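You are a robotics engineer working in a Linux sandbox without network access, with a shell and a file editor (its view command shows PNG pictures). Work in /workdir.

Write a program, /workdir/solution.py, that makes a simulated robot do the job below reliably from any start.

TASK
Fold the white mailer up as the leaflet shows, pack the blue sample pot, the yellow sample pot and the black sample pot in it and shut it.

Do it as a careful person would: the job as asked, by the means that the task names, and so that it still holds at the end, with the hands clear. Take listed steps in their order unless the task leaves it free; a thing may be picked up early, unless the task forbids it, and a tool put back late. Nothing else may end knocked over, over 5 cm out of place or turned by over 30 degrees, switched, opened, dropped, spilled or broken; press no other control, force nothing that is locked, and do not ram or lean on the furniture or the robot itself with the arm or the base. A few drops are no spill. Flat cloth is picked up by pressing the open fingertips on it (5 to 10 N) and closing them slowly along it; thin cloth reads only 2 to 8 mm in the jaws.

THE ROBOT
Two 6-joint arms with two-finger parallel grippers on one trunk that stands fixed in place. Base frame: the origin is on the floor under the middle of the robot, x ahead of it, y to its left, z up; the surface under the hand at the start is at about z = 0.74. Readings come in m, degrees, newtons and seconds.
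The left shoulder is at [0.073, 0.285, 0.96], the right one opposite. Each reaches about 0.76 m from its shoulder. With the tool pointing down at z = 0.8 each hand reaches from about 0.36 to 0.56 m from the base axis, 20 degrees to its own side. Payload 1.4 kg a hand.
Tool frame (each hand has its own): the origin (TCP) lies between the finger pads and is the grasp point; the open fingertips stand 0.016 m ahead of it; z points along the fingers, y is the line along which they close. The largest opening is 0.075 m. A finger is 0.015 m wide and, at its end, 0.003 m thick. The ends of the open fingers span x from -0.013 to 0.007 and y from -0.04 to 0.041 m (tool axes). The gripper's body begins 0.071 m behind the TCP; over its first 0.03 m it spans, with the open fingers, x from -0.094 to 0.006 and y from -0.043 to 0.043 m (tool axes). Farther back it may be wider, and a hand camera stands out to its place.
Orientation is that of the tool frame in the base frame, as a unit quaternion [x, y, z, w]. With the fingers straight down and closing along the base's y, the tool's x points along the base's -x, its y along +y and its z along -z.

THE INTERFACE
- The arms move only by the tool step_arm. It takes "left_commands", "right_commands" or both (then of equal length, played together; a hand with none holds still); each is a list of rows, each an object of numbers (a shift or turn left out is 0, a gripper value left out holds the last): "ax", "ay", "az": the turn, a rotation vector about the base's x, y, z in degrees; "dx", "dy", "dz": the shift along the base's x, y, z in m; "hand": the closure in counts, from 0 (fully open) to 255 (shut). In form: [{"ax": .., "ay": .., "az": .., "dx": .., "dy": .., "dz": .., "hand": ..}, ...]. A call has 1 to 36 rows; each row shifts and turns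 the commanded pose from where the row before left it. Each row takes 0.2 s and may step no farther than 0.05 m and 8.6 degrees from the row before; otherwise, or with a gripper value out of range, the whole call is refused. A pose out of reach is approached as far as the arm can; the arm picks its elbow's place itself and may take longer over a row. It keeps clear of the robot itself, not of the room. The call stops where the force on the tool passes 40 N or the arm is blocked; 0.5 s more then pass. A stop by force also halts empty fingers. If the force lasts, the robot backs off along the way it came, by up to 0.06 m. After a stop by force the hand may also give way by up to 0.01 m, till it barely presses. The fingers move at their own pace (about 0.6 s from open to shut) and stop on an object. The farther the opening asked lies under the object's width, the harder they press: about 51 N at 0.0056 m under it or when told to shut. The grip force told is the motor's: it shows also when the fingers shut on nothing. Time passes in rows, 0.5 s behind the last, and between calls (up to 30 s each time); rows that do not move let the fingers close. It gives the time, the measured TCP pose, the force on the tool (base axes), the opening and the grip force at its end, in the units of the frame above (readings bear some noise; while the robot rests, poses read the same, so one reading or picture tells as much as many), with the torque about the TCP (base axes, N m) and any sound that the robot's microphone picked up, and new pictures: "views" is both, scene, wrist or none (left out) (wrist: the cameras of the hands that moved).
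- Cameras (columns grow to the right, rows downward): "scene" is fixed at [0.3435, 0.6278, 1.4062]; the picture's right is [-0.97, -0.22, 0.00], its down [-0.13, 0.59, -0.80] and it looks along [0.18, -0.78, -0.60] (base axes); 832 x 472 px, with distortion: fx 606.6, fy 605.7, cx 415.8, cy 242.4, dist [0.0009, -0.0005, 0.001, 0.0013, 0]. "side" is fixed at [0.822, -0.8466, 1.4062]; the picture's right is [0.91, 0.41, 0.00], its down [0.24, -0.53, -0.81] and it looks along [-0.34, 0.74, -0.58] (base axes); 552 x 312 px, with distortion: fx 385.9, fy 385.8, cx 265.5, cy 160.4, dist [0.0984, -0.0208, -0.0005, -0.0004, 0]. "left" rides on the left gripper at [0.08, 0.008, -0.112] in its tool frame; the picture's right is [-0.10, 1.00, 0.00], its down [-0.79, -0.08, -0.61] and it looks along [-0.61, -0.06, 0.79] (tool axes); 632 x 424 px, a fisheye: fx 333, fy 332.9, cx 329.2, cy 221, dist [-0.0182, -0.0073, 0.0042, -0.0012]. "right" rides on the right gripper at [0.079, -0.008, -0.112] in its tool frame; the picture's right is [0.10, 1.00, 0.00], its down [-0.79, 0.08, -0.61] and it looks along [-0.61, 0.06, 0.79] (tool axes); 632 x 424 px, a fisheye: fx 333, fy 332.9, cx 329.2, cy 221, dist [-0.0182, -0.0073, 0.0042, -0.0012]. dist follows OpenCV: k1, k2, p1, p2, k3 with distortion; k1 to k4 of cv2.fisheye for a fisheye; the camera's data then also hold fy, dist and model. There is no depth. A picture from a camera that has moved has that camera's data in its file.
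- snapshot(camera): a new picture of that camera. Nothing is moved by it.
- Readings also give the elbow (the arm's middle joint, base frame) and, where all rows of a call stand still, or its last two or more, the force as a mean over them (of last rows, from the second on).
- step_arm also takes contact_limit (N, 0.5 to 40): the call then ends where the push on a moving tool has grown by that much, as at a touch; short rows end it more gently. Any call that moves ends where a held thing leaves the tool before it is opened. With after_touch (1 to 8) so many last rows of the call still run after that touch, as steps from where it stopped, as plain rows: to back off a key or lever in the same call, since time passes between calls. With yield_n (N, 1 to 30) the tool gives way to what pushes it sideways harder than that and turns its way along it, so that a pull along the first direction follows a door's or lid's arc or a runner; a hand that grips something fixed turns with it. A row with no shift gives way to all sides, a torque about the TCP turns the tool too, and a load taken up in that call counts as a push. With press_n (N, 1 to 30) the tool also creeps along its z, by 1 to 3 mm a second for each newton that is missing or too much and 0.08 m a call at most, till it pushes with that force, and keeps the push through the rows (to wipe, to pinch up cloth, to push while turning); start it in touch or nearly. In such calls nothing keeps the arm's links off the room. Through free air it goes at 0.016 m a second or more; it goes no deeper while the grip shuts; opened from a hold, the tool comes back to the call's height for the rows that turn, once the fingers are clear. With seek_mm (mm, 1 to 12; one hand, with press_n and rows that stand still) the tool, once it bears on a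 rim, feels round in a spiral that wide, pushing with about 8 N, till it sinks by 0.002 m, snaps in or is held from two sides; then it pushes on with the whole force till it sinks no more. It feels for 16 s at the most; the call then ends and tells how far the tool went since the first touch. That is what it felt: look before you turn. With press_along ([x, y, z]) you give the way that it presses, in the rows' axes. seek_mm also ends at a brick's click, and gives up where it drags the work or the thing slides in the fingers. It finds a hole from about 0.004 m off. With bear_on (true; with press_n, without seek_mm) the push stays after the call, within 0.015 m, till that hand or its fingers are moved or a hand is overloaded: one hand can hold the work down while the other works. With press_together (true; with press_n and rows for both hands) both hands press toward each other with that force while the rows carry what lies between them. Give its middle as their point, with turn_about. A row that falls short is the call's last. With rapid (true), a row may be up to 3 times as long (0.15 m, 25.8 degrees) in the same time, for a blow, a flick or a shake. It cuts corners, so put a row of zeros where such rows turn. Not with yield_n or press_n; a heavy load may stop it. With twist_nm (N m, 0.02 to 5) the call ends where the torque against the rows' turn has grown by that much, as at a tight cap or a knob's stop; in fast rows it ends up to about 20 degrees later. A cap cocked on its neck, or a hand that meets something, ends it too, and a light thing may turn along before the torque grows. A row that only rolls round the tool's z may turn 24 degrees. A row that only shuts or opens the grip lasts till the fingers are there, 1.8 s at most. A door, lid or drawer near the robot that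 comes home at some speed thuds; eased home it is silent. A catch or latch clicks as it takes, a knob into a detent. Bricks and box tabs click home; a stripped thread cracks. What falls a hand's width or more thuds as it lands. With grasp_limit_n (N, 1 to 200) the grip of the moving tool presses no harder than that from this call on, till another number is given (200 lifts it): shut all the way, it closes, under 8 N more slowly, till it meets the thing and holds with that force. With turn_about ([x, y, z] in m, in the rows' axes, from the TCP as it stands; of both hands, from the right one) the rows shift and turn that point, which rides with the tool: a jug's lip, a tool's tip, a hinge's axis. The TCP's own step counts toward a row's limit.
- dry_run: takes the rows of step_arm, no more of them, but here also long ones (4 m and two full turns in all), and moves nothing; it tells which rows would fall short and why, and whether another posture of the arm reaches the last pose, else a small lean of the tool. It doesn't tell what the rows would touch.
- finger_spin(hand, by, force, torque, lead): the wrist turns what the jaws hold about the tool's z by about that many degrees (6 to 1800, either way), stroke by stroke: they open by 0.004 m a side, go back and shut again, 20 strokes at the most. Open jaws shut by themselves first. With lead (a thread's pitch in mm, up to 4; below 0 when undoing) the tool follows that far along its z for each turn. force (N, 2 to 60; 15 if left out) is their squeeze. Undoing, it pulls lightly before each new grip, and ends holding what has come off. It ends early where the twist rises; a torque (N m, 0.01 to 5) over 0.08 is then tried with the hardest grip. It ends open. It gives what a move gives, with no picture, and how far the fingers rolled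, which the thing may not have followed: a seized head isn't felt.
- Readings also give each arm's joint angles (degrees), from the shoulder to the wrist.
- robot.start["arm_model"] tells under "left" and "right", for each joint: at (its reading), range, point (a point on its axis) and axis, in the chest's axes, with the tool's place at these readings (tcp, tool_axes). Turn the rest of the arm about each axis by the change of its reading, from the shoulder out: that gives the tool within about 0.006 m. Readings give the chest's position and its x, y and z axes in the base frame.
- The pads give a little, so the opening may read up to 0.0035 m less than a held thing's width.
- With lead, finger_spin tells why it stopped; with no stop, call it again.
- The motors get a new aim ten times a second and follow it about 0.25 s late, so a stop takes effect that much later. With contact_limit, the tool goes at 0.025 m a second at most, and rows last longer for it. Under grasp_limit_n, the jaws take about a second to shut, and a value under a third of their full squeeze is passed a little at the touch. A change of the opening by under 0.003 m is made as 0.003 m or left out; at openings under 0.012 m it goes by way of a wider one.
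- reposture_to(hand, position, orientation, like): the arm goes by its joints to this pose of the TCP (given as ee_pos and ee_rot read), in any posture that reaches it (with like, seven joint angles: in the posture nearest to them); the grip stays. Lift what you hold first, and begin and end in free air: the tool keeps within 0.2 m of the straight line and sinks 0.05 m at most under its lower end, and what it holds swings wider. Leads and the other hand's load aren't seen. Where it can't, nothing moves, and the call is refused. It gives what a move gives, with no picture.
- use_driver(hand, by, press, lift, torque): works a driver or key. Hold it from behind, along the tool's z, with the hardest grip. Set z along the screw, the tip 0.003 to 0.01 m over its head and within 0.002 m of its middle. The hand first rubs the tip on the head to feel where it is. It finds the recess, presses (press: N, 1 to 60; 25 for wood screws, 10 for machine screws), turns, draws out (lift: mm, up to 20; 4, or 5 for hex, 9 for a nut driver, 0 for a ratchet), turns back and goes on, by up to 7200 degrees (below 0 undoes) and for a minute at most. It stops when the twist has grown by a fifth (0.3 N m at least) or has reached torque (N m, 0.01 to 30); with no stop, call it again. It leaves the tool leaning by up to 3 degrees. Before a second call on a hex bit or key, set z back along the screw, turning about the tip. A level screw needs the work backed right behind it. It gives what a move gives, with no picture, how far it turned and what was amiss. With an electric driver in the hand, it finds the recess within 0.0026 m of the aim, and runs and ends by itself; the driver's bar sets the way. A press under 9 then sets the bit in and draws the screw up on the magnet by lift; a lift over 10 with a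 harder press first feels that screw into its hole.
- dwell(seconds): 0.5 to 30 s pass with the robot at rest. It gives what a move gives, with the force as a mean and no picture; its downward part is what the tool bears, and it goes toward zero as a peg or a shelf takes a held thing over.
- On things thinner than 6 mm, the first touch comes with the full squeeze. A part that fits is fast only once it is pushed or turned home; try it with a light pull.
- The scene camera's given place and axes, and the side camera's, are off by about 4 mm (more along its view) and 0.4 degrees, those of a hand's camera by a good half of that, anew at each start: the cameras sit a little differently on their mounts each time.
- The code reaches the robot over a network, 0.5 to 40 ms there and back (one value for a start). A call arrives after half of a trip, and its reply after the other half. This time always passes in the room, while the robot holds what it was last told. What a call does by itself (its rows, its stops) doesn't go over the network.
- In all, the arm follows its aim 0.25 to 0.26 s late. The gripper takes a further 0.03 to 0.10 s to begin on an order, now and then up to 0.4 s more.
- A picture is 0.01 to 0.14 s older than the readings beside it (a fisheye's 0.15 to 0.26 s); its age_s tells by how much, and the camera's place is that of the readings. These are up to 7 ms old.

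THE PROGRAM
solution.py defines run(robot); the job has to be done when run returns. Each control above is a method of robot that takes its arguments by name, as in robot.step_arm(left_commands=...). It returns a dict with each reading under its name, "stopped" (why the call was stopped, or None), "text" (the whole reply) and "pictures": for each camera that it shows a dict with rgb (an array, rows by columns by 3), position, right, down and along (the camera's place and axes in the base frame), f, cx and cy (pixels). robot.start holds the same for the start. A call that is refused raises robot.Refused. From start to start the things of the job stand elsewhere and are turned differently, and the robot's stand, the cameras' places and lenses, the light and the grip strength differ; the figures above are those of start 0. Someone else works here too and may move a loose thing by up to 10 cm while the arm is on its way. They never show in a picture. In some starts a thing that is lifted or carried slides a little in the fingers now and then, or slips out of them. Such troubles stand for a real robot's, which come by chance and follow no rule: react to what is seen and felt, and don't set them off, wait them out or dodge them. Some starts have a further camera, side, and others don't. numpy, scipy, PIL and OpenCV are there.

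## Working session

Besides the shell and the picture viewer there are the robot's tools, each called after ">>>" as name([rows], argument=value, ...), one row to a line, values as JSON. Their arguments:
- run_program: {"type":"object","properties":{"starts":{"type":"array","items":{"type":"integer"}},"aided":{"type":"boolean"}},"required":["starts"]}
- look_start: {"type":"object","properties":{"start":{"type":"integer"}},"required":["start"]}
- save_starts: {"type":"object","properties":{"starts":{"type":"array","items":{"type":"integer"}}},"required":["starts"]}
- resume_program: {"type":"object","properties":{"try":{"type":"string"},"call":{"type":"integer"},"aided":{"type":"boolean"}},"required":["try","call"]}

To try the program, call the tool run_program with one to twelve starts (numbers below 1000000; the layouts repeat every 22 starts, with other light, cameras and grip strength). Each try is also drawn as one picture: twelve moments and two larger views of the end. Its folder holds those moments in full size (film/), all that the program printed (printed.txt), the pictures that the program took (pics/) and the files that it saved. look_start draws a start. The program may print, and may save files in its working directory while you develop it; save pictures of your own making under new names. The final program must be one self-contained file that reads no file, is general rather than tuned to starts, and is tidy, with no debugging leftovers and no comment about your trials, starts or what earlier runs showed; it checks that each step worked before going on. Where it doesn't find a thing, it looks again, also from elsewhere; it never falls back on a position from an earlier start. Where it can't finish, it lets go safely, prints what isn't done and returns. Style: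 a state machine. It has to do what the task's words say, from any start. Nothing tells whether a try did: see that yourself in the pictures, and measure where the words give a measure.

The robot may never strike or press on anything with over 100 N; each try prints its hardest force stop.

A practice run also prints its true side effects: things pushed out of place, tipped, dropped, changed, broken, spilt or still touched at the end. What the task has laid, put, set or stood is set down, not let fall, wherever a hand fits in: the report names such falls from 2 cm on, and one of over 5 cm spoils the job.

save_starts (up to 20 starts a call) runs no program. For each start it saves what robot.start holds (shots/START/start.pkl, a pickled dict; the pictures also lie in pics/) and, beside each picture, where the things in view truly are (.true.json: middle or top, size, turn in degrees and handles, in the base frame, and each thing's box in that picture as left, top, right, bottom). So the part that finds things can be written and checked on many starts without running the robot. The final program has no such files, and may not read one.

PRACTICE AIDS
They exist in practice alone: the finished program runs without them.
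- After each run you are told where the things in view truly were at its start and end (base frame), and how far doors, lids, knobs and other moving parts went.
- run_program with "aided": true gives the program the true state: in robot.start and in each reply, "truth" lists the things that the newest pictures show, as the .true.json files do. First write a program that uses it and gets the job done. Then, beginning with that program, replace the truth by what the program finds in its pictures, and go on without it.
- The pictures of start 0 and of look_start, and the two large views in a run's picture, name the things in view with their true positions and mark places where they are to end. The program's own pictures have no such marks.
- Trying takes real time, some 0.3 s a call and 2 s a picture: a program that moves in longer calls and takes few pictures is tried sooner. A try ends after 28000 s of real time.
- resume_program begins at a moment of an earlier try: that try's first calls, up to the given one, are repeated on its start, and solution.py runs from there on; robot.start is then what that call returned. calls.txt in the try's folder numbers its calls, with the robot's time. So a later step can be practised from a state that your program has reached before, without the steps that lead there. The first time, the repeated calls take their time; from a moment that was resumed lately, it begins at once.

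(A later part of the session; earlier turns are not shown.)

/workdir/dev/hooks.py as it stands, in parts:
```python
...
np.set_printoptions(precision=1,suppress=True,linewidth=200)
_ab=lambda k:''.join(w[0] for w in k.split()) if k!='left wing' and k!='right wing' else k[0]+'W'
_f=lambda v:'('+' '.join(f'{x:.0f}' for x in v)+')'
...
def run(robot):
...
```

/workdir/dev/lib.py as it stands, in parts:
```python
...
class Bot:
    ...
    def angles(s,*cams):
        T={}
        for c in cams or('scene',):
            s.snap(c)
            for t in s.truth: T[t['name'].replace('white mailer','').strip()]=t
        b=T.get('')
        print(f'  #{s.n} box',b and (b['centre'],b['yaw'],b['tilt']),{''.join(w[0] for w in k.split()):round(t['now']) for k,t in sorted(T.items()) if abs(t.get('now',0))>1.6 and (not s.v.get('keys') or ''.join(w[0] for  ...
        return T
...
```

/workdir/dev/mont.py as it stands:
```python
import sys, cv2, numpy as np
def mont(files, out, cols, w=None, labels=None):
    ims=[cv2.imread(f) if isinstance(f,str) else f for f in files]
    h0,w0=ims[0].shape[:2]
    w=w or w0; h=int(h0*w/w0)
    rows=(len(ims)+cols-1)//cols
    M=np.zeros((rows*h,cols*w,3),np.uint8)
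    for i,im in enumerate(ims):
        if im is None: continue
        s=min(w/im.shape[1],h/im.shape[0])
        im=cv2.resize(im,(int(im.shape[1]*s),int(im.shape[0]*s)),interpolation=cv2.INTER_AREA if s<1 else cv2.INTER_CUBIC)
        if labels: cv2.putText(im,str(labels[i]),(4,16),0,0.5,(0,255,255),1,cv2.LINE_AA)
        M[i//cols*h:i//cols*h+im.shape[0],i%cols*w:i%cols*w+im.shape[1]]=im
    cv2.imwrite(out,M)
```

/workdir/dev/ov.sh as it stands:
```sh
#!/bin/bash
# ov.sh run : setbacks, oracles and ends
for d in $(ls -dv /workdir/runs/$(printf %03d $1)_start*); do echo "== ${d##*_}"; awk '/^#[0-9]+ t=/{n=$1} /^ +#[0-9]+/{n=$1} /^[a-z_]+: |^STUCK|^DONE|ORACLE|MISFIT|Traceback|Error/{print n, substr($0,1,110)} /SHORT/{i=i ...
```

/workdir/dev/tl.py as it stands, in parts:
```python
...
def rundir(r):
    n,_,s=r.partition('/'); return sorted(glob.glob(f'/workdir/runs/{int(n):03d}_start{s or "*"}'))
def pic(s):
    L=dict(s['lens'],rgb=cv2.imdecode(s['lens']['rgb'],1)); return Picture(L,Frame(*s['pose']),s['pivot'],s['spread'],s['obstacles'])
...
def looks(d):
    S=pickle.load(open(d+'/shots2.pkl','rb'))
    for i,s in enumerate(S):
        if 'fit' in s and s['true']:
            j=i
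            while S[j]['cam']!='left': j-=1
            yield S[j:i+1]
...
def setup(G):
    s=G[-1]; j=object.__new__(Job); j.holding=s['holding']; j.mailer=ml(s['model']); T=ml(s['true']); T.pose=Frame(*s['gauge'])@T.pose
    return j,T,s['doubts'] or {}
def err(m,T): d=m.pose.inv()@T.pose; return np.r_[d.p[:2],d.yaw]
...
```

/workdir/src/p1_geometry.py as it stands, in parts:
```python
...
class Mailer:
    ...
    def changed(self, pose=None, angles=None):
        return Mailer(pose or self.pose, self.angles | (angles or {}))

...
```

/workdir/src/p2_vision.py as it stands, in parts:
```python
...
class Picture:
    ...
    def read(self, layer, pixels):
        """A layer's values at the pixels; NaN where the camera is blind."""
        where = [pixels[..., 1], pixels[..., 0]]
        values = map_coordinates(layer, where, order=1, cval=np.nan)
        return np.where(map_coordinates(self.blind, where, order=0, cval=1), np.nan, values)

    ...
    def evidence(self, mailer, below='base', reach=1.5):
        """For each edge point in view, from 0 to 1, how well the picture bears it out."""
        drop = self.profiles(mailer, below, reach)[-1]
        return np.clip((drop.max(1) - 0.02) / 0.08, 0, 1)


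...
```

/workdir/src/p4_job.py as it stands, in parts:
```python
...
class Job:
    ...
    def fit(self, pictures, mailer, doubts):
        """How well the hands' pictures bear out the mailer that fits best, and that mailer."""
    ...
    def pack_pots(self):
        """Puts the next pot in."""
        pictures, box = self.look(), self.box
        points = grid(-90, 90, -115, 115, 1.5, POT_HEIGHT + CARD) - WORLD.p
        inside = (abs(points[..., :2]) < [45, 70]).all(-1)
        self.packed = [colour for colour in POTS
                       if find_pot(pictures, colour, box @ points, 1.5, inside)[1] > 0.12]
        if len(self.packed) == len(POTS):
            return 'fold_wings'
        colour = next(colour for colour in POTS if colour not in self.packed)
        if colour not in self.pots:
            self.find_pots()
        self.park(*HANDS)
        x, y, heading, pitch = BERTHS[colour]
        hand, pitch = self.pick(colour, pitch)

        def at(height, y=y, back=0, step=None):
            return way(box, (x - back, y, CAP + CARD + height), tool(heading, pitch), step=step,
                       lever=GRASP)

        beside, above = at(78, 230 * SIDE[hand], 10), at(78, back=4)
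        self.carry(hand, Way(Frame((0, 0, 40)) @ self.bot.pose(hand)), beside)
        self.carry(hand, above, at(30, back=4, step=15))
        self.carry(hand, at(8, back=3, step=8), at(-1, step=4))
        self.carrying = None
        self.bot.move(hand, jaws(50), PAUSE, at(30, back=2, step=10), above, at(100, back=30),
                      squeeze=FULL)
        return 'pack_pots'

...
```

```bash
cd /workdir; cat dev/sv.py dev/tl.py dev/st.py; python3 - <<'E'
import subprocess,cv2,numpy as np
ims=[]
for r,n in (('86/1','434-435'),('87/1','463-464'),('86/17','475-476'),('86/12','463-464')):
    subprocess.run(['python3','dev/sv.py',r,n,'-c','2','-w','480']); ims.append(cv2.imread('dev/m1.png'))
cv2.imwrite('dev/m2.png',np.vstack([np.hstack(ims[:2]),np.hstack(ims[2:])]))
E
```

```text
"sv.py RUN n0[-n1] ... [-t true|fit|model|none] : montage of saved shots"
import sys,pickle,glob
import numpy as np
exec(open('/workdir/src/p1_geometry.py').read()+open('/workdir/src/p2_vision.py').read())
np.set_printoptions(precision=1,suppress=True,linewidth=200)
sys.path.insert(0,'/workdir/dev')
from mont import mont
def rundir(r):
    n,_,s=r.partition('/'); return sorted(glob.glob(f'/workdir/runs/{int(n):03d}_start{s or "*"}'))[-1]
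def shots(r): return pickle.load(open(rundir(r)+'/shots2.pkl','rb'))
def pic(s):
    L=dict(s['lens'],rgb=cv2.imdecode(s['lens']['rgb'],1)); return Picture(L,Frame(*s['pose']),s['pivot'],s['spread'],s['obstacles'])
def ml(t): return t and Mailer(Frame(t[0],t[1]),t[2])
def overlay(p,m,reach=2):
    im=p.lens['rgb'][...,::-1].copy()
    if m is None: return im
    P,pan,g,f=p.measure(m,reach)
    for q,x in zip(p.project(P),f): cv2.circle(im,tuple((q*16).astype(int)),16,(0,255,0) if abs(x)<1.5 else (0,0,255),-1,cv2.LINE_AA,4)
    return im
if __name__=='__main__':
    import argparse
    a=argparse.ArgumentParser(); a.add_argument('run'); a.add_argument('ns',nargs='*'); a.add_argument('-t',default='none'); a.add_argument('-c',type=int,default=2); a.add_argument('-w',type=int,default=632); a.add_argument('-k',default=''); a.add_argument('-z',default='')
    a=a.parse_args(); S=shots(a.run); R=[[int(v) for v in (n.split('-')*2)[:2]] for n in a.ns]
    ims=[];lab=[]
    for i,s in enumerate(S):
        if any(l<=s['n']<=h for l,h in R) and (not a.k or s['cam'] in a.k.split(',')):
            p=pic(s); m=None
            if a.t=='fit': m=ml(next((x['fit'] for x in S[i:i+10] if 'fit' in x),None))
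            elif a.t!='none': m=ml(s[a.t])
            im=overlay(p,m)
            if a.z:
                M=ml(s['model']); z=[float(v) for v in a.z.split(',')]; c=p.project(M.pose@np.array(z[:3])); w=z[3]
                im=cv2.getRectSubPix(im,(int(w),int(w*.7)),tuple(map(float,c)))
            ims.append(im); lab.append(f"{s['n']} {s['cam']}")
    print(lab); mont(ims,'/workdir/dev/m1.png',a.c,a.w,lab)
"tl.py runs... : offline test of Job.fit on saved looks"
import sys,pickle,glob,time,os
os.environ['OMP_NUM_THREADS']=os.environ['OPENBLAS_NUM_THREADS']='1'
import numpy as np
exec(''.join(open(f).read() for f in sorted(glob.glob('/workdir/src/p*.py'))))
np.set_printoptions(precision=1,suppress=True,linewidth=200)
sys.path.insert(0,'/workdir/dev')
from mont import mont
ab=lambda k:''.join(w[0] for w in k.split()) if 'wing' not in k else k[0]+'W'
def rundir(r):
    n,_,s=r.partition('/'); return sorted(glob.glob(f'/workdir/runs/{int(n):03d}_start{s or "*"}'))
def pic(s):
    L=dict(s['lens'],rgb=cv2.imdecode(s['lens']['rgb'],1)); return Picture(L,Frame(*s['pose']),s['pivot'],s['spread'],s['obstacles'])
def ml(t): return t and Mailer(Frame(t[0],t[1]),t[2])
def looks(d):
    S=pickle.load(open(d+'/shots2.pkl','rb'))
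    for i,s in enumerate(S):
        if 'fit' in s and s['true']:
            j=i
            while S[j]['cam']!='left': j-=1
            yield S[j:i+1]
def overlay(p,m,reach=2):
    im=p.lens['rgb'][...,::-1].copy(); P,pan,g,f=p.measure(m,reach)
    for q,x in zip(p.project(P),f): cv2.circle(im,tuple((q*16).astype(int)),14,(0,255,0) if abs(x)<1.5 else (0,0,255),-1,cv2.LINE_AA,4)
    return im
def setup(G):
    s=G[-1]; j=object.__new__(Job); j.holding=s['holding']; j.mailer=ml(s['model']); T=ml(s['true']); T.pose=Frame(*s['gauge'])@T.pose
    return j,T,s['doubts'] or {}
def err(m,T): d=m.pose.inv()@T.pose; return np.r_[d.p[:2],d.yaw]
def one(a):
    d,G=a; j,T,doubts=setup(G); P=[pic(x) for x in G[:NP]]; t=time.time()
    E=j.mailer.changed(j.box); m=j.fit(P,E,doubts)[1]; t=time.time()-t; sup=support(P,m); e=err(m,T)
    o=f"{d[14:17]}/{d[23:]:>3s} #{G[-1]['n']} {G[-1]['state'][:12]:12s} d{np.hypot(*err(E,T)[:2]):3.0f} sup {sup[0]:.2f} err{e} "+' '.join(f'{ab(h)} {m.angles[h]:.0f}/{T.angles[h]:.0f}' for h in doubts)
    bad=np.hypot(*e[:2])>3.5 or abs(e[2])>1.5 or any(abs(m.angles[h]-T.angles[h])>4 for h in doubts)
    w=0
    if NEG:
        rng=np.random.default_rng(G[-1]['n']); W=j.fit(P,T.changed(T.pose@Frame((*polar(rng.uniform(0,360),rng.uniform(30,90)),0),rz(rng.uniform(-15,15)))),{})[1]
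        if np.hypot(*err(W,T)[:2])>5: w=support(P,W)[0]; o+=f'  wrong {w:.2f}'
    return o,bad,sup[0],w,t,np.hypot(*e[:2]),[abs(m.angles[h]-T.angles[h]) for h in doubts]
if __name__=='__main__':
    import argparse,multiprocessing as mp
    a=argparse.ArgumentParser(); a.add_argument('runs',nargs='*'); a.add_argument('-s',default=''); a.add_argument('-v',action='store_true'); a.add_argument('-n',action='store_true'); a.add_argument('-p',type=int,default=2); a.add_argument('-i',default='')
    a=a.parse_args(); NEG=a.n; NP=a.p
    L=[(d,G) for r in a.runs for d in rundir(r) for G in looks(d) if not a.s or any(k in G[-1]['state'] for k in a.s.split(','))]
    if a.i:
        ims=[]
        for d,G in L:
            if str(G[-1]['n']) in a.i.split(','):
                j,T,doubts=setup(G); P=[pic(x) for x in G[:NP]]; m=j.fit(P,j.mailer.changed(j.box),doubts)[1]; ims+=[overlay(p,m) for p in P]; print(one((d,G))[0])
        mont(ims,'/workdir/dev/m1.png',NP,800 if NP==2 else 600); sys.exit()
    R=mp.Pool(2).map(one,L)
    for r in R:
        if a.v or r[1] or r[2]<0.7 or r[3]>0.5: print(r[0],'BAD'*int(r[1]))
    print(len(R),'bad',sum(r[1] for r in R),'minsup',np.sort([r[2] for r in R])[:4]*100,'maxwrong',np.sort([r[3] for r in R])[-4:]*100,'t %.2f'%np.mean([r[4] for r in R]),'med err %.2f'%np.median([r[5] for r in R]),'ang %.2f'%np.median(sum([r[6] for r in R],[])))
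import sys,pickle,glob,numpy as np
exec(''.join(open(f).read() for f in sorted(glob.glob('/workdir/src/p*.py'))))
np.set_printoptions(precision=1,suppress=True,linewidth=200)
def fat(o):
    if type(o) is dict and '__c' in o: x=object.__new__(globals()[o['__c']]); x.__dict__.update(fat(o['d'])); return x
    if type(o) is dict: return {k:fat(v) for k,v in o.items()}
    if type(o) in(list,tuple): return type(o)(map(fat,o))
    return o
def rundir(r):
    n,_,s=r.partition('/'); return sorted(glob.glob(f'/workdir/runs/{int(n):03d}_start{s or "*"}'))[-1]
def jobs(r):
    S=pickle.load(open(rundir(r)+'/states.pkl','rb')); out={}
    for n,v in S.items():
        j=object.__new__(Job); j.__dict__.update(fat(pickle.loads(v))[0]); out[n]=j
    return out
['434 left', '435 right']
['463 left', '464 right']
['475 left', '476 right']
['463 left', '464 right']
```

View /workdir/dev/m2.png

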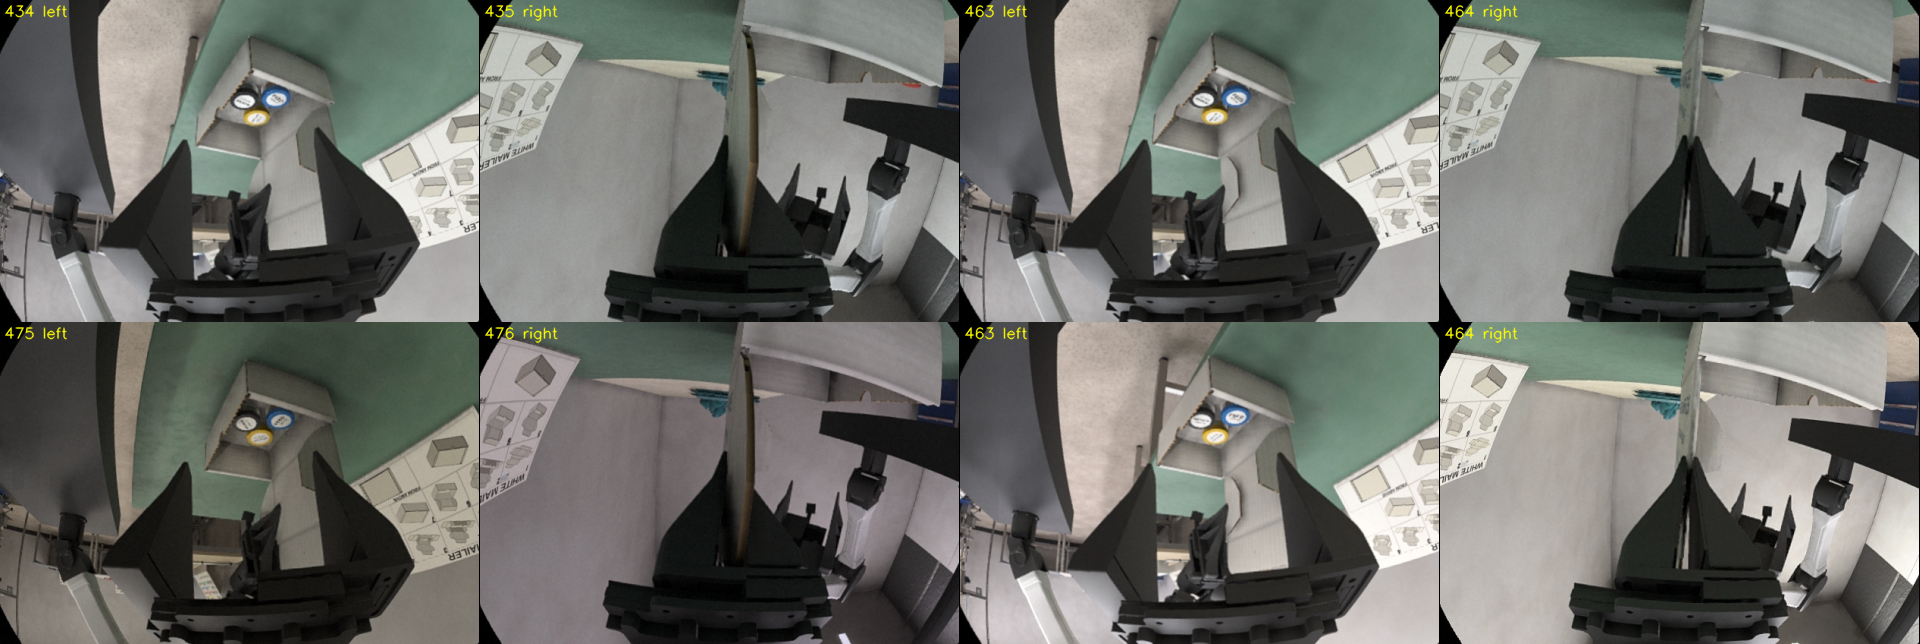

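```bash
cd /workdir; cat > dev/t4.py <<'E'
import sys; sys.argv=['x']; exec(open('/workdir/dev/tl.py').read().split("if __name__")[0])
import multiprocessing as mp
def f(a):
    d,G=a; j,T,doubts=setup(G); P=[pic(x) for x in G[:2]]
    E=j.mailer.changed(j.box); m=j.fit(P,E,{})[1]
    sc=lambda h,a:[round(float((p.evidence(m.changed(angles={h:a}),h)-0.45).sum()),1) for p in P]
    m2=j.fit(P,E,{'left wing':(0,115),'right wing':(0,175)})[1]
    return f"{d[14:17]}/{d[23:]:>3s} rW true {T.angles['right wing']:.0f} got {m2.angles['right wing']:.0f} lW {T.angles['left wing']:.0f} got {m2.angles['left wing']:.0f} err {err(m2,T)} {err(m,T)} s0 {sc('right wing',3)} s172 {sc('right wing',172)}"
L=[(d,G) for r in ('85','86','87') for d in rundir(r) for G in looks(d) if G[-1]['state']=='fold_wings' and G[-1]['holding']]
print(*mp.Pool(2).map(f,L),sep='\n')
E
python3 dev/t4.py
```

```text
085/  3 rW true 172 got 173 lW 104 got 105 err [-1.9  4.8 -0.3] [-1.9  4.8 -0.3] s0 [-5.8, -2.4] s172 [15.8, 0.0]
085/  4 rW true 172 got 173 lW 104 got 107 err [0.6 2.3 0.1] [0.6 2.3 0.1] s0 [-5.4, -5.6] s172 [15.6, 0.0]
085/  6 rW true 172 got 174 lW 104 got 103 err [-1.5 -0.  -0.2] [-1.5  0.  -0.2] s0 [-5.1, -0.2] s172 [14.3, 0.0]
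086/  1 rW true 4 got 2 lW 104 got 55 err [-0.7  3.4  0.7] [-0.6  3.1  0.7] s0 [4.1, 8.2] s172 [-16.8, 0.0]
086/ 10 rW true 172 got 173 lW 104 got 105 err [ 0.3  4.9 -0.5] [ 0.3  4.9 -0.5] s0 [-5.3, -4.4] s172 [16.3, 0.0]
086/ 12 rW true 172 got 174 lW 104 got 104 err [ 0.7  2.4 -0.3] [ 0.7  2.4 -0.3] s0 [-5.0, -1.1] s172 [13.6, 0.0]
086/ 13 rW true 172 got 174 lW 104 got 105 err [ 0.6 -0.5 -0.1] [ 0.6 -0.5 -0.1] s0 [-5.4, -2.4] s172 [14.9, 0.0]
086/ 14 rW true 172 got 174 lW 104 got 105 err [-2.1  1.8 -0.2] [-2.1  1.8 -0.2] s0 [-5.2, 1.9] s172 [16.5, 0.0]
086/ 15 rW true 172 got 174 lW 104 got 104 err [ 1.7  3.3 -0.4] [ 1.7  3.3 -0.4] s0 [-5.1, 6.6] s172 [16.2, 0.0]
086/ 16 rW true 172 got 174 lW 104 got 103 err [-0.7  1.9  0.2] [-0.7  1.9  0.2] s0 [-5.4, 1.1] s172 [15.9, 0.0]
086/ 17 rW true 4 got 2 lW 104 got 47 err [1.5 2.8 0.1] [1.8 2.8 0.1] s0 [5.4, 2.1] s172 [-16.7, 0.0]
086/ 18 rW true 4 got 2 lW 104 got 45 err [1.  2.3 0.9] [1.5 2.4 1. ] s0 [6.5, 7.7] s172 [-16.6, 0.0]
086/ 19 rW true 172 got 174 lW 104 got 104 err [-0.6  4.3  0.4] [-0.6  4.3  0.4] s0 [-5.0, -4.2] s172 [15.9, 0.0]
086/ 20 rW true 172 got 174 lW 104 got 104 err [ 0.   2.8 -0.2] [ 0.   2.8 -0.2] s0 [-5.3, 4.4] s172 [10.9, 0.0]
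086/ 21 rW true 172 got 174 lW 104 got 103 err [-1.2 -0.3 -0.6] [-1.2 -0.3 -0.6] s0 [-5.2, -1.5] s172 [11.7, 0.0]
087/  1 rW true 172 got 175 lW 104 got 104 err [0.1 2.1 0.1] [0.1 2.1 0.1] s0 [-4.9, 0.2] s172 [14.2, 0.0]
```

```bash
cd /workdir; python3 dev/tl.py 86/21 -i 461,485
```

```text
086/ 21 #461 check        d  2 sup 0.77 err[-2.3 -0.9 -0.7] l 83/91
086/ 21 #485 check        d  2 sup 0.75 err[-2.3 -6.9 -1.1] l 84/91
```

View /workdir/dev/m1.png

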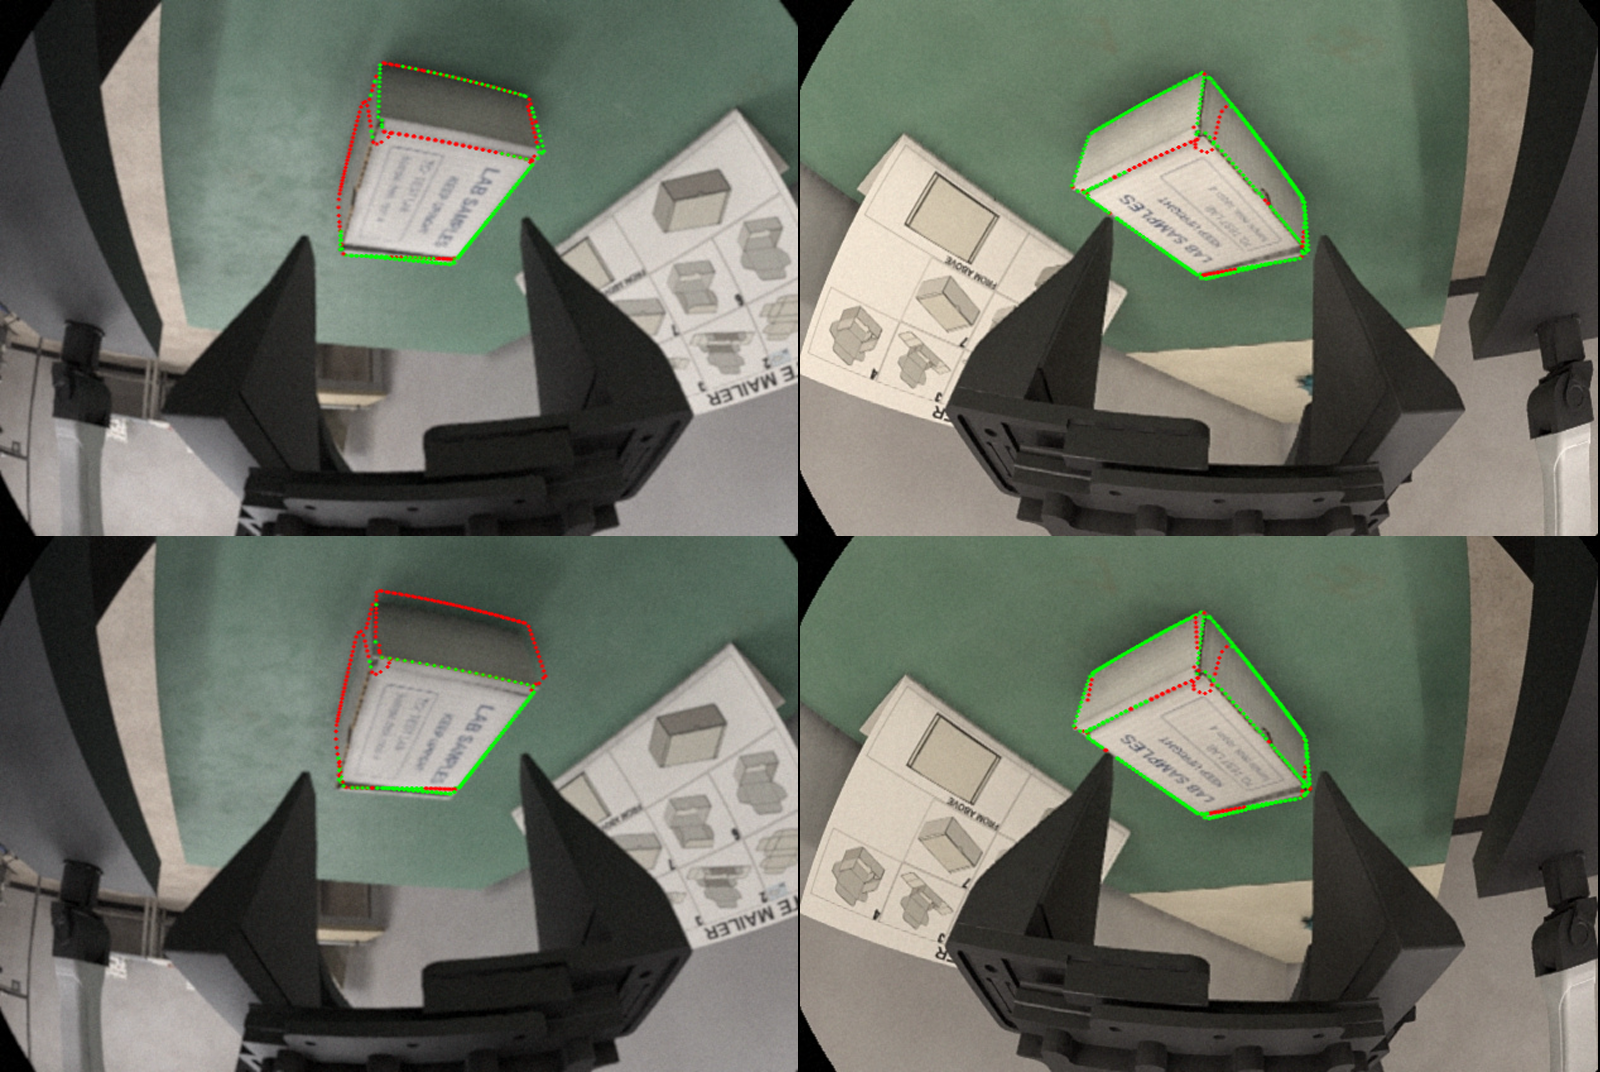

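```bash
cd /workdir; grep -n '== ' runs/086_start14/log.txt | head -12; grep '== raise_front_wall' -A85 runs/086_start14/log.txt | cut -c1-150 | head -100
```

```text
1:#0 t=0 real=0 == survey right
3:#2 t=2 real=5 == calibrate right
40:#68 t=103 real=109 == survey right
42:#70 t=104 real=113 == calibrate right
81:#139 t=206 real=212 == clear_pots right
92:#158 t=230 real=240 == clear_pots right
103:#177 t=254 real=270 == clear_pots right
107:#185 t=259 real=281 == turn_blank right
115:#193 t=273 real=296 == turn_blank right
123:#202 t=287 real=314 == turn_blank right
131:#210 t=300 real=328 == turn_blank right
134:#213 t=302 real=335 == raise_front_wall left
#213 t=302 real=335 == raise_front_wall left
   #214 l(-144 -95 190) o(34 28 0.3) e(-2 -1 -0) F(1 -1 -1) w75.0 r(153 -76 190) o(153 28 0.0) e(1 -0 -0) F(1 -1 -1) w74.8
  #216 look (411 97 -94) moved(0 0 0) sup 0.86 err[ 1.3 -0.4 -0.1] fw 0/-0
   #217 l(-93 -34 16) o(90 0 -2.3) e(-2 1 4) F(-1 0 1) w75.0
   #218 l(-95 -37 -2) o(90 -0 -1.8) e(17 16 35) F(3 0 18) w74.6
   #219 l(-95 -37 -2) o(90 -1 -1.9) e(17 16 35) F(2 -0 18) w63.8
   #220 l(-94 -36 7) o(90 3 13.0) e(5 17 33) F(-1 1 18) w63.1
   #221 l(-80 -37 11) o(90 9 33.5) e(-7 13 40) F(-2 -4 18) w37.0
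   #222 l(-105 -36 45) o(90 0 0.3) e(-3 -1 0) F(-0 1 -1) w75.0
   #223 r(153 -76 190) o(153 28 0.1) e(0 -0 0) F(0 -1 -0) w74.8
  #225 look (411 101 -94) moved(-4 -0 -0) sup 0.88 err[ 0.6 -0.4  0.2] fw 0/0
   #226 l(-93 -34 15) o(90 0 -1.8) e(-1 1 3) F(-1 -2 0) w75.0
   #227 l(-95 -36 -2) o(90 -0 -1.6) e(16 17 35) F(2 -0 17) w74.6
   #228 l(-95 -36 -2) o(90 -0 -1.9) e(17 17 35) F(2 -0 18) w63.8
   #229 l(-94 -36 7) o(90 3 13.5) e(5 17 33) F(-1 1 17) w63.4
   #230 l(-82 -36 11) o(90 9 33.2) e(-8 14 39) F(-1 -3 16) w37.2
   #231 l(-104 -35 47) o(90 -0 0.2) e(-2 0 1) F(-1 -1 -1) w75.0
   #232 r(154 -75 188) o(154 28 0.2) e(1 -0 -1) F(2 -1 -0) w74.8
  #234 look (410 107 -94) moved(-6 -1 -0) sup 0.88 err[ 0.3 -0.3 -0. ] fw 0/0
   #235 l(-94 -34 16) o(90 -0 -2.0) e(-2 1 4) F(0 0 1) w75.0
   #236 l(-94 -37 -2) o(90 -1 -1.6) e(16 15 34) F(2 -1 18) w74.6
   #237 l(-94 -37 -2) o(90 -1 -1.9) e(16 15 34) F(2 0 19) w63.8
   #238 l(-94 -37 7) o(90 3 13.1) e(4 17 32) F(-2 -1 18) w63.4
   #239 l(-81 -36 11) o(90 9 33.6) e(-8 14 39) F(4 2 15) w37.2
   #240 l(-102 -34 47) o(90 0 0.1) e(-1 1 2) F(1 -1 1) w74.8
   #241 r(155 -74 189) o(155 28 0.4) e(1 -1 -1) F(2 -2 -1) w74.8
  #243 look (410 111 -95) moved(-5 -0 -0) sup 0.88 err[ 0.9 -0.2  0. ] fw 0/0
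   #244 l(-94 -35 14) o(90 -0 -1.7) e(-3 0 3) F(0 0 2) w74.8
   #245 l(-94 -36 -2) o(90 -0 -1.6) e(15 16 34) F(2 -1 18) w74.6
   #246 l(-96 -36 -2) o(90 -0 -2.0) e(15 16 34) F(0 1 18) w62.5
   #247 l(-96 -36 7) o(90 3 13.4) e(3 18 32) F(-3 -1 17) w59.6
   #248 l(-88 -36 18) o(90 9 34.0) e(-14 15 46) F(-3 -3 20) w59.2
   #249 l(-102 -34 46) o(90 0 0.3) e(0 1 1) F(0 -3 0) w75.0
   #250 r(155 -74 189) o(155 28 0.5) e(1 -1 -1) F(1 -2 -1) w74.8
  #252 look (410 114 -95) moved(-2 -0 -0) sup 0.90 err[-0.6 -0.2  0.2] fw 10/10
   #253 l(-92 -32 14) o(90 0 -1.8) e(-1 2 2) F(1 1 1) w75.0
   #254 l(-97 -36 -1) o(90 -1 0.6) e(11 15 32) F(-1 -5 19) w74.8
   #255 l(-93 -36 -1) o(90 -1 0.0) e(14 15 32) F(0 3 17) w62.7
   #256 l(-92 -36 7) o(90 3 13.2) e(4 18 32) F(-1 3 19) w62.3
   #257 l(-86 -35 18) o(90 9 34.0) e(-12 16 45) F(-5 -2 20) w58.5
   #258 l(-102 -33 48) o(90 0 0.3) e(-2 2 3) F(-0 -2 1) w74.6
   #259 r(155 -73 189) o(156 28 0.4) e(1 -1 -1) F(1 -1 -1) w74.8
  #261 look (411 116 -95) moved(-2 0 0) sup 0.90 err[ 0.7 -0.5  0.2] fw 16/16
   #262 l(-92 -34 14) o(90 0 -1.9) e(-2 1 2) F(0 -6 3) w74.6
   #263 l(-98 -37 -1) o(90 -0 0.7) e(9 14 32) F(1 -1 18) w74.6
   #264 l(-92 -37 -1) o(90 -1 0.1) e(14 14 32) F(-1 -1 17) w61.6
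   #265 l(-90 -37 7) o(90 3 13.4) e(4 17 32) F(1 1 20) w60.7
   #266 l(-85 -35 17) o(91 9 33.6) e(-12 16 45) F(-1 -1 19) w56.5
   #267 l(-101 -33 48) o(90 0 0.1) e(-1 2 3) F(0 -2 0) w74.6
   #268 r(155 -72 189) o(155 28 0.5) e(1 -0 -1) F(1 -1 -1) w74.8
  #270 look (411 118 -95) moved(-2 0 0) sup 0.89 err[ 0.6 -0.7  0. ] fw 23/23
   #271 r(483 -38 160) o(95 15 0.5) e(0 -0 0) F(0 3 0) w74.8
   #272 l(-123 -35 42) o(90 20 -50.0) e(-1 0 1) F(1 -3 3) w27.7
   #273 l(-95 -33 21) o(89 21 -50.4) e(-2 2 5) F(-1 0 2) w27.7
   #274 l(-87 -34 29) o(90 20 -51.4) e(2 1 4) F(-1 1 -1) w2.4
   #275 l(-54 -32 47) o(90 20 1.7) e(10 16 19) F(1 -0 9) w2.4
   #276 l(-30 -31 30) o(93 28 61.0) e(-2 11 35) F(-2 -1 9) w3.5
   #278 l(-69 -28 40) o(91 21 -4.7) e(-3 6 2) F(-1 -1 -0) w24.4
   #279 l(-72 -35 119) o(90 20 -0.2) e(-1 -0 -0) F(-2 -6 -2) w24.4
   #280 l(-139 -98 187) o(35 27 -0.4) e(-0 -0 -3) F(0 -0 -2) w74.8 r(158 -72 189) o(155 28 0.0) e(4 -0 -0) F(5 -3 -3) w74.8
  #282 look (431 127 -93) moved(-11 20 2) sup 0.79 err[-0.5 -0.4  0.2] fw 86/87 rfe 0/-12
  MISFIT rfe 0/-12 
raise_front_wall: the front wall does not stay up
   #283 l(-157 -127 238) o(33 27 -0.5) e(-1 0 -2) F(2 -0 -4) w74.8
   #284 l(-158 -126 238) o(33 27 -0.4) e(-1 1 0) F(2 -2 -2) w74.8
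   #285 l(-227 -112 163) o(92 15 -0.3) e(1 1 2) F(1 -5 -2) w74.8
   #286 r(192 -111 239) o(153 28 0.2) e(2 0 -3) F(-0 0 -2) w74.8
   #287 r(193 -111 237) o(153 28 0.2) e(1 0 -2) F(-1 1 1) w74.8
   #288 r(488 -81 158) o(93 15 0.7) e(-3 -4 -1) F(1 2 -0) w74.8
#288 t=442 real=490 == raise_front_wall left
   #289 l(-145 -90 191) o(33 28 -0.2) e(-2 2 1) F(1 -0 -1) w74.8 r(154 -80 188) o(153 28 -0.0) e(3 -2 -2) F(1 -1 -1) w74.8
  #291 look (431 127 -93) moved(-0 -0 -0) sup 0.78 err[-0.4 -0.2  0.2] fw 86/87 rfe -0/-12
#291 t=445 real=494 == face_mailer left
   #292 r(491 -77 158) o(93 15 0.6) e(-0 -1 -2) F(-0 -1 -0) w74.8
   #293 l(-72 53 110) o(83 -2 -0.4) e(-10 -17 73) F(-3 -9 -1) w39.8 ! left hand SHORT: row 9 (row 9: joint 4 at its end (1 is at the shoulder); short 
  #294 anchor left 
   #295 l(-61 70 42) o(90 1 -0.2) e(0 -1 4) F(1 4 -0) w39.8
   #296 l(-60 69 40) o(90 0 -0.2) e(1 -1 2) F(-1 -0 0) w2.6
   #297 l(-15 -102 40) o(180 0 -1.7) e(1 7 2) F(-1 -1 2) w2.6
   #298 l(-19 -111 104) o(-180 0 0.5) e(-3 -1 -4) F(1 2 -2) w29.7
   #299 l(-94 143 187) o(-57 28 -0.2) e(-1 1 -2) F(1 -1 -1) w75.0 r(-79 -153 190) o(63 28 0.2) e(-1 -2 0) F(-1 -1 -1) w74.8
  #301 look (390 78 -3) moved(10 3 -0) sup 0.84 err[-1.1 -0.1  0.7] lfe 0/-12 rfe -1/-12
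  MISFIT lfe 0/-12 
#301 t=464 real=515 == face_mailer left
#301 t=464 real=515 == fold_back_ear left
   #302 l(-97 142 188) o(-57 28 -0.1) e(-3 1 -2) F(-0 -1 -1) w75.0 r(-77 -154 190) o(63 28 0.1) e(-1 -2 -0) F(-1 -1 -1) w74.8
  #304 look (391 78 -3) moved(1 0 0) sup 0.87 err[-1.9 -0.5  0.6] lfe -0/-12 lbe 2/1 rfe -1/-12
   #305 l(88 116 15) o(-0 0 -2.4) e(-0 -0 4) F(1 -0 1) w68.0
   #306 l(86 116 -3) o(-1 -1 -1.7) e(22 -18 57) F(0 -1 18) w67.8
   #307 l(85 117 -3) o(-0 -0 -2.0) e(21 -18 57) F(2 -2 20) w60.1
   #308 l(86 116 6) o(-0 3 13.9) e(23 -4 55) F(-2 0 18) w59.4
   #309 l(86 110 16) o(-1 8 35.4) e(21 12 68) F(1 0 18) w53.9
   #310 l(89 123 48) o(0 1 0.1) e(1 -1 3) F(-1 0 0) w74.8
   #311 r(-77 -153 190) o(63 28 0.2) e(-1 -1 0) F(-2 1 -0) w74.8
  #313 look (390 79 -3) moved(-1 1 0) sup 0.94 err[-1.1  0.3  0.4] lfe -0/-12 lbe 14/14 rfe -1/-12
   #314 l(88 116 14) o(-0 0 -1.7) e(-0 1 3) F(0 -1 1) w66.9
   #315 l(85 122 -2) o(0 -1 0.9) e(20 -11 55) F(1 -1 18) w66.7
   #316 l(85 118 -2) o(0 -1 0.2) e(20 -15 55) F(-2 1 19) w57.0
   #317 l(86 118 6) o(0 3 14.3) e(23 -3 56) F(6 -2 19) w53.5
   #318 l(86 108 15) o(-2 8 35.2) e(21 11 69) F(-6 3 20) w52.4
```

```bash
cd /workdir; dev/ov.sh 86 | grep -v MISFIT | cut -c1-220; grep -h SHORT runs/086_start{14,18,19}/log.txt | cut -c1-420
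```

```text
== start1
    x2
    x4
#460 DONE
== start10
#465 DONE
== start12
#94  right hand SHORT: row 2 (row 2: the arm can't take that pose from this posture; short by 0.012 m and 0.0 degrees)
#96  right hand SHORT: row 4 (row 4: the arm can't take that pose from this posture; short by 0.01 m and 0.0 degrees)
#99  right hand SHORT: row 2 (row 2: the arm can't take that pose from this posture; short by 0.02 m and 0.0 degrees)
#126  right hand SHORT: row 2 (row 2: the arm is stretched; short by 0.006 m and 0.0 degrees)
#488 DONE
== start13
#482 DONE
== start14
#282 raise_front_wall: the front wall does not stay up
#293 ! left hand SHORT: row 9 (row 9: joint 4 at its end (1 is at the shoulder); short by 0.006 m and 3.0 degrees)
#424 ! left hand SHORT: row 9 (row 9: joint 4 at its end (1 is at the shoulder); short by 0.004 m and 1.0 degrees)
#576 DONE
== start15
#371 pack_pots: the yellow pot is not where it was seen
#476 DONE
== start16
#420 DONE
== start17
#500 DONE
== start18
#182 ! left hand SHORT: row 9 (row 9: joint 4 at its end (1 is at the shoulder); short by 0.005 m and 2.0 degrees)
#460 DONE
== start19
#213  right hand SHORT: row 14 (row 14: the arm can't take that pose from this posture; short by 0.002 m and 6.0 degrees)
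#310  right hand SHORT: row 9 (row 9: joint 4 at its end (1 is at the shoulder); short by 0.009 m and 3.0 degrees)
#507 DONE
== start20
#523 DONE
== start21
#546 STUCK shut_lid it kept failing
   #293 l(-72 53 110) o(83 -2 -0.4) e(-10 -17 73) F(-3 -9 -1) w39.8 ! left hand SHORT: row 9 (row 9: joint 4 at its end (1 is at the shoulder); short by 0.006 m and 3.0 degrees)
   #424 l(81 95 116) o(-1 0 -0.5) e(-9 5 80) F(-7 1 -0) w35.0 ! left hand SHORT: row 9 (row 9: joint 4 at its end (1 is at the shoulder); short by 0.004 m and 1.0 degrees)
   #182 l(-65 55 115) o(83 -1 0.6) e(-7 -15 78) F(-3 -13 -2) w39.6 ! left hand SHORT: row 9 (row 9: joint 4 at its end (1 is at the shoulder); short by 0.005 m and 2.0 degrees)
   #213 r(88 -63 19) o(5 22 -59.3) e(8 -8 32) F(1 1 6) w2.1 ! right hand SHORT: row 14 (row 14: the arm can't take that pose from this posture; short by 0.002 m and 6.0 degrees)
   #310 r(78 -92 119) o(3 0 0.6) e(-10 -3 83) F(8 5 1) w35.1 ! right hand SHORT: row 9 (row 9: joint 4 at its end (1 is at the shoulder); short by 0.009 m and 3.0 degrees)
```

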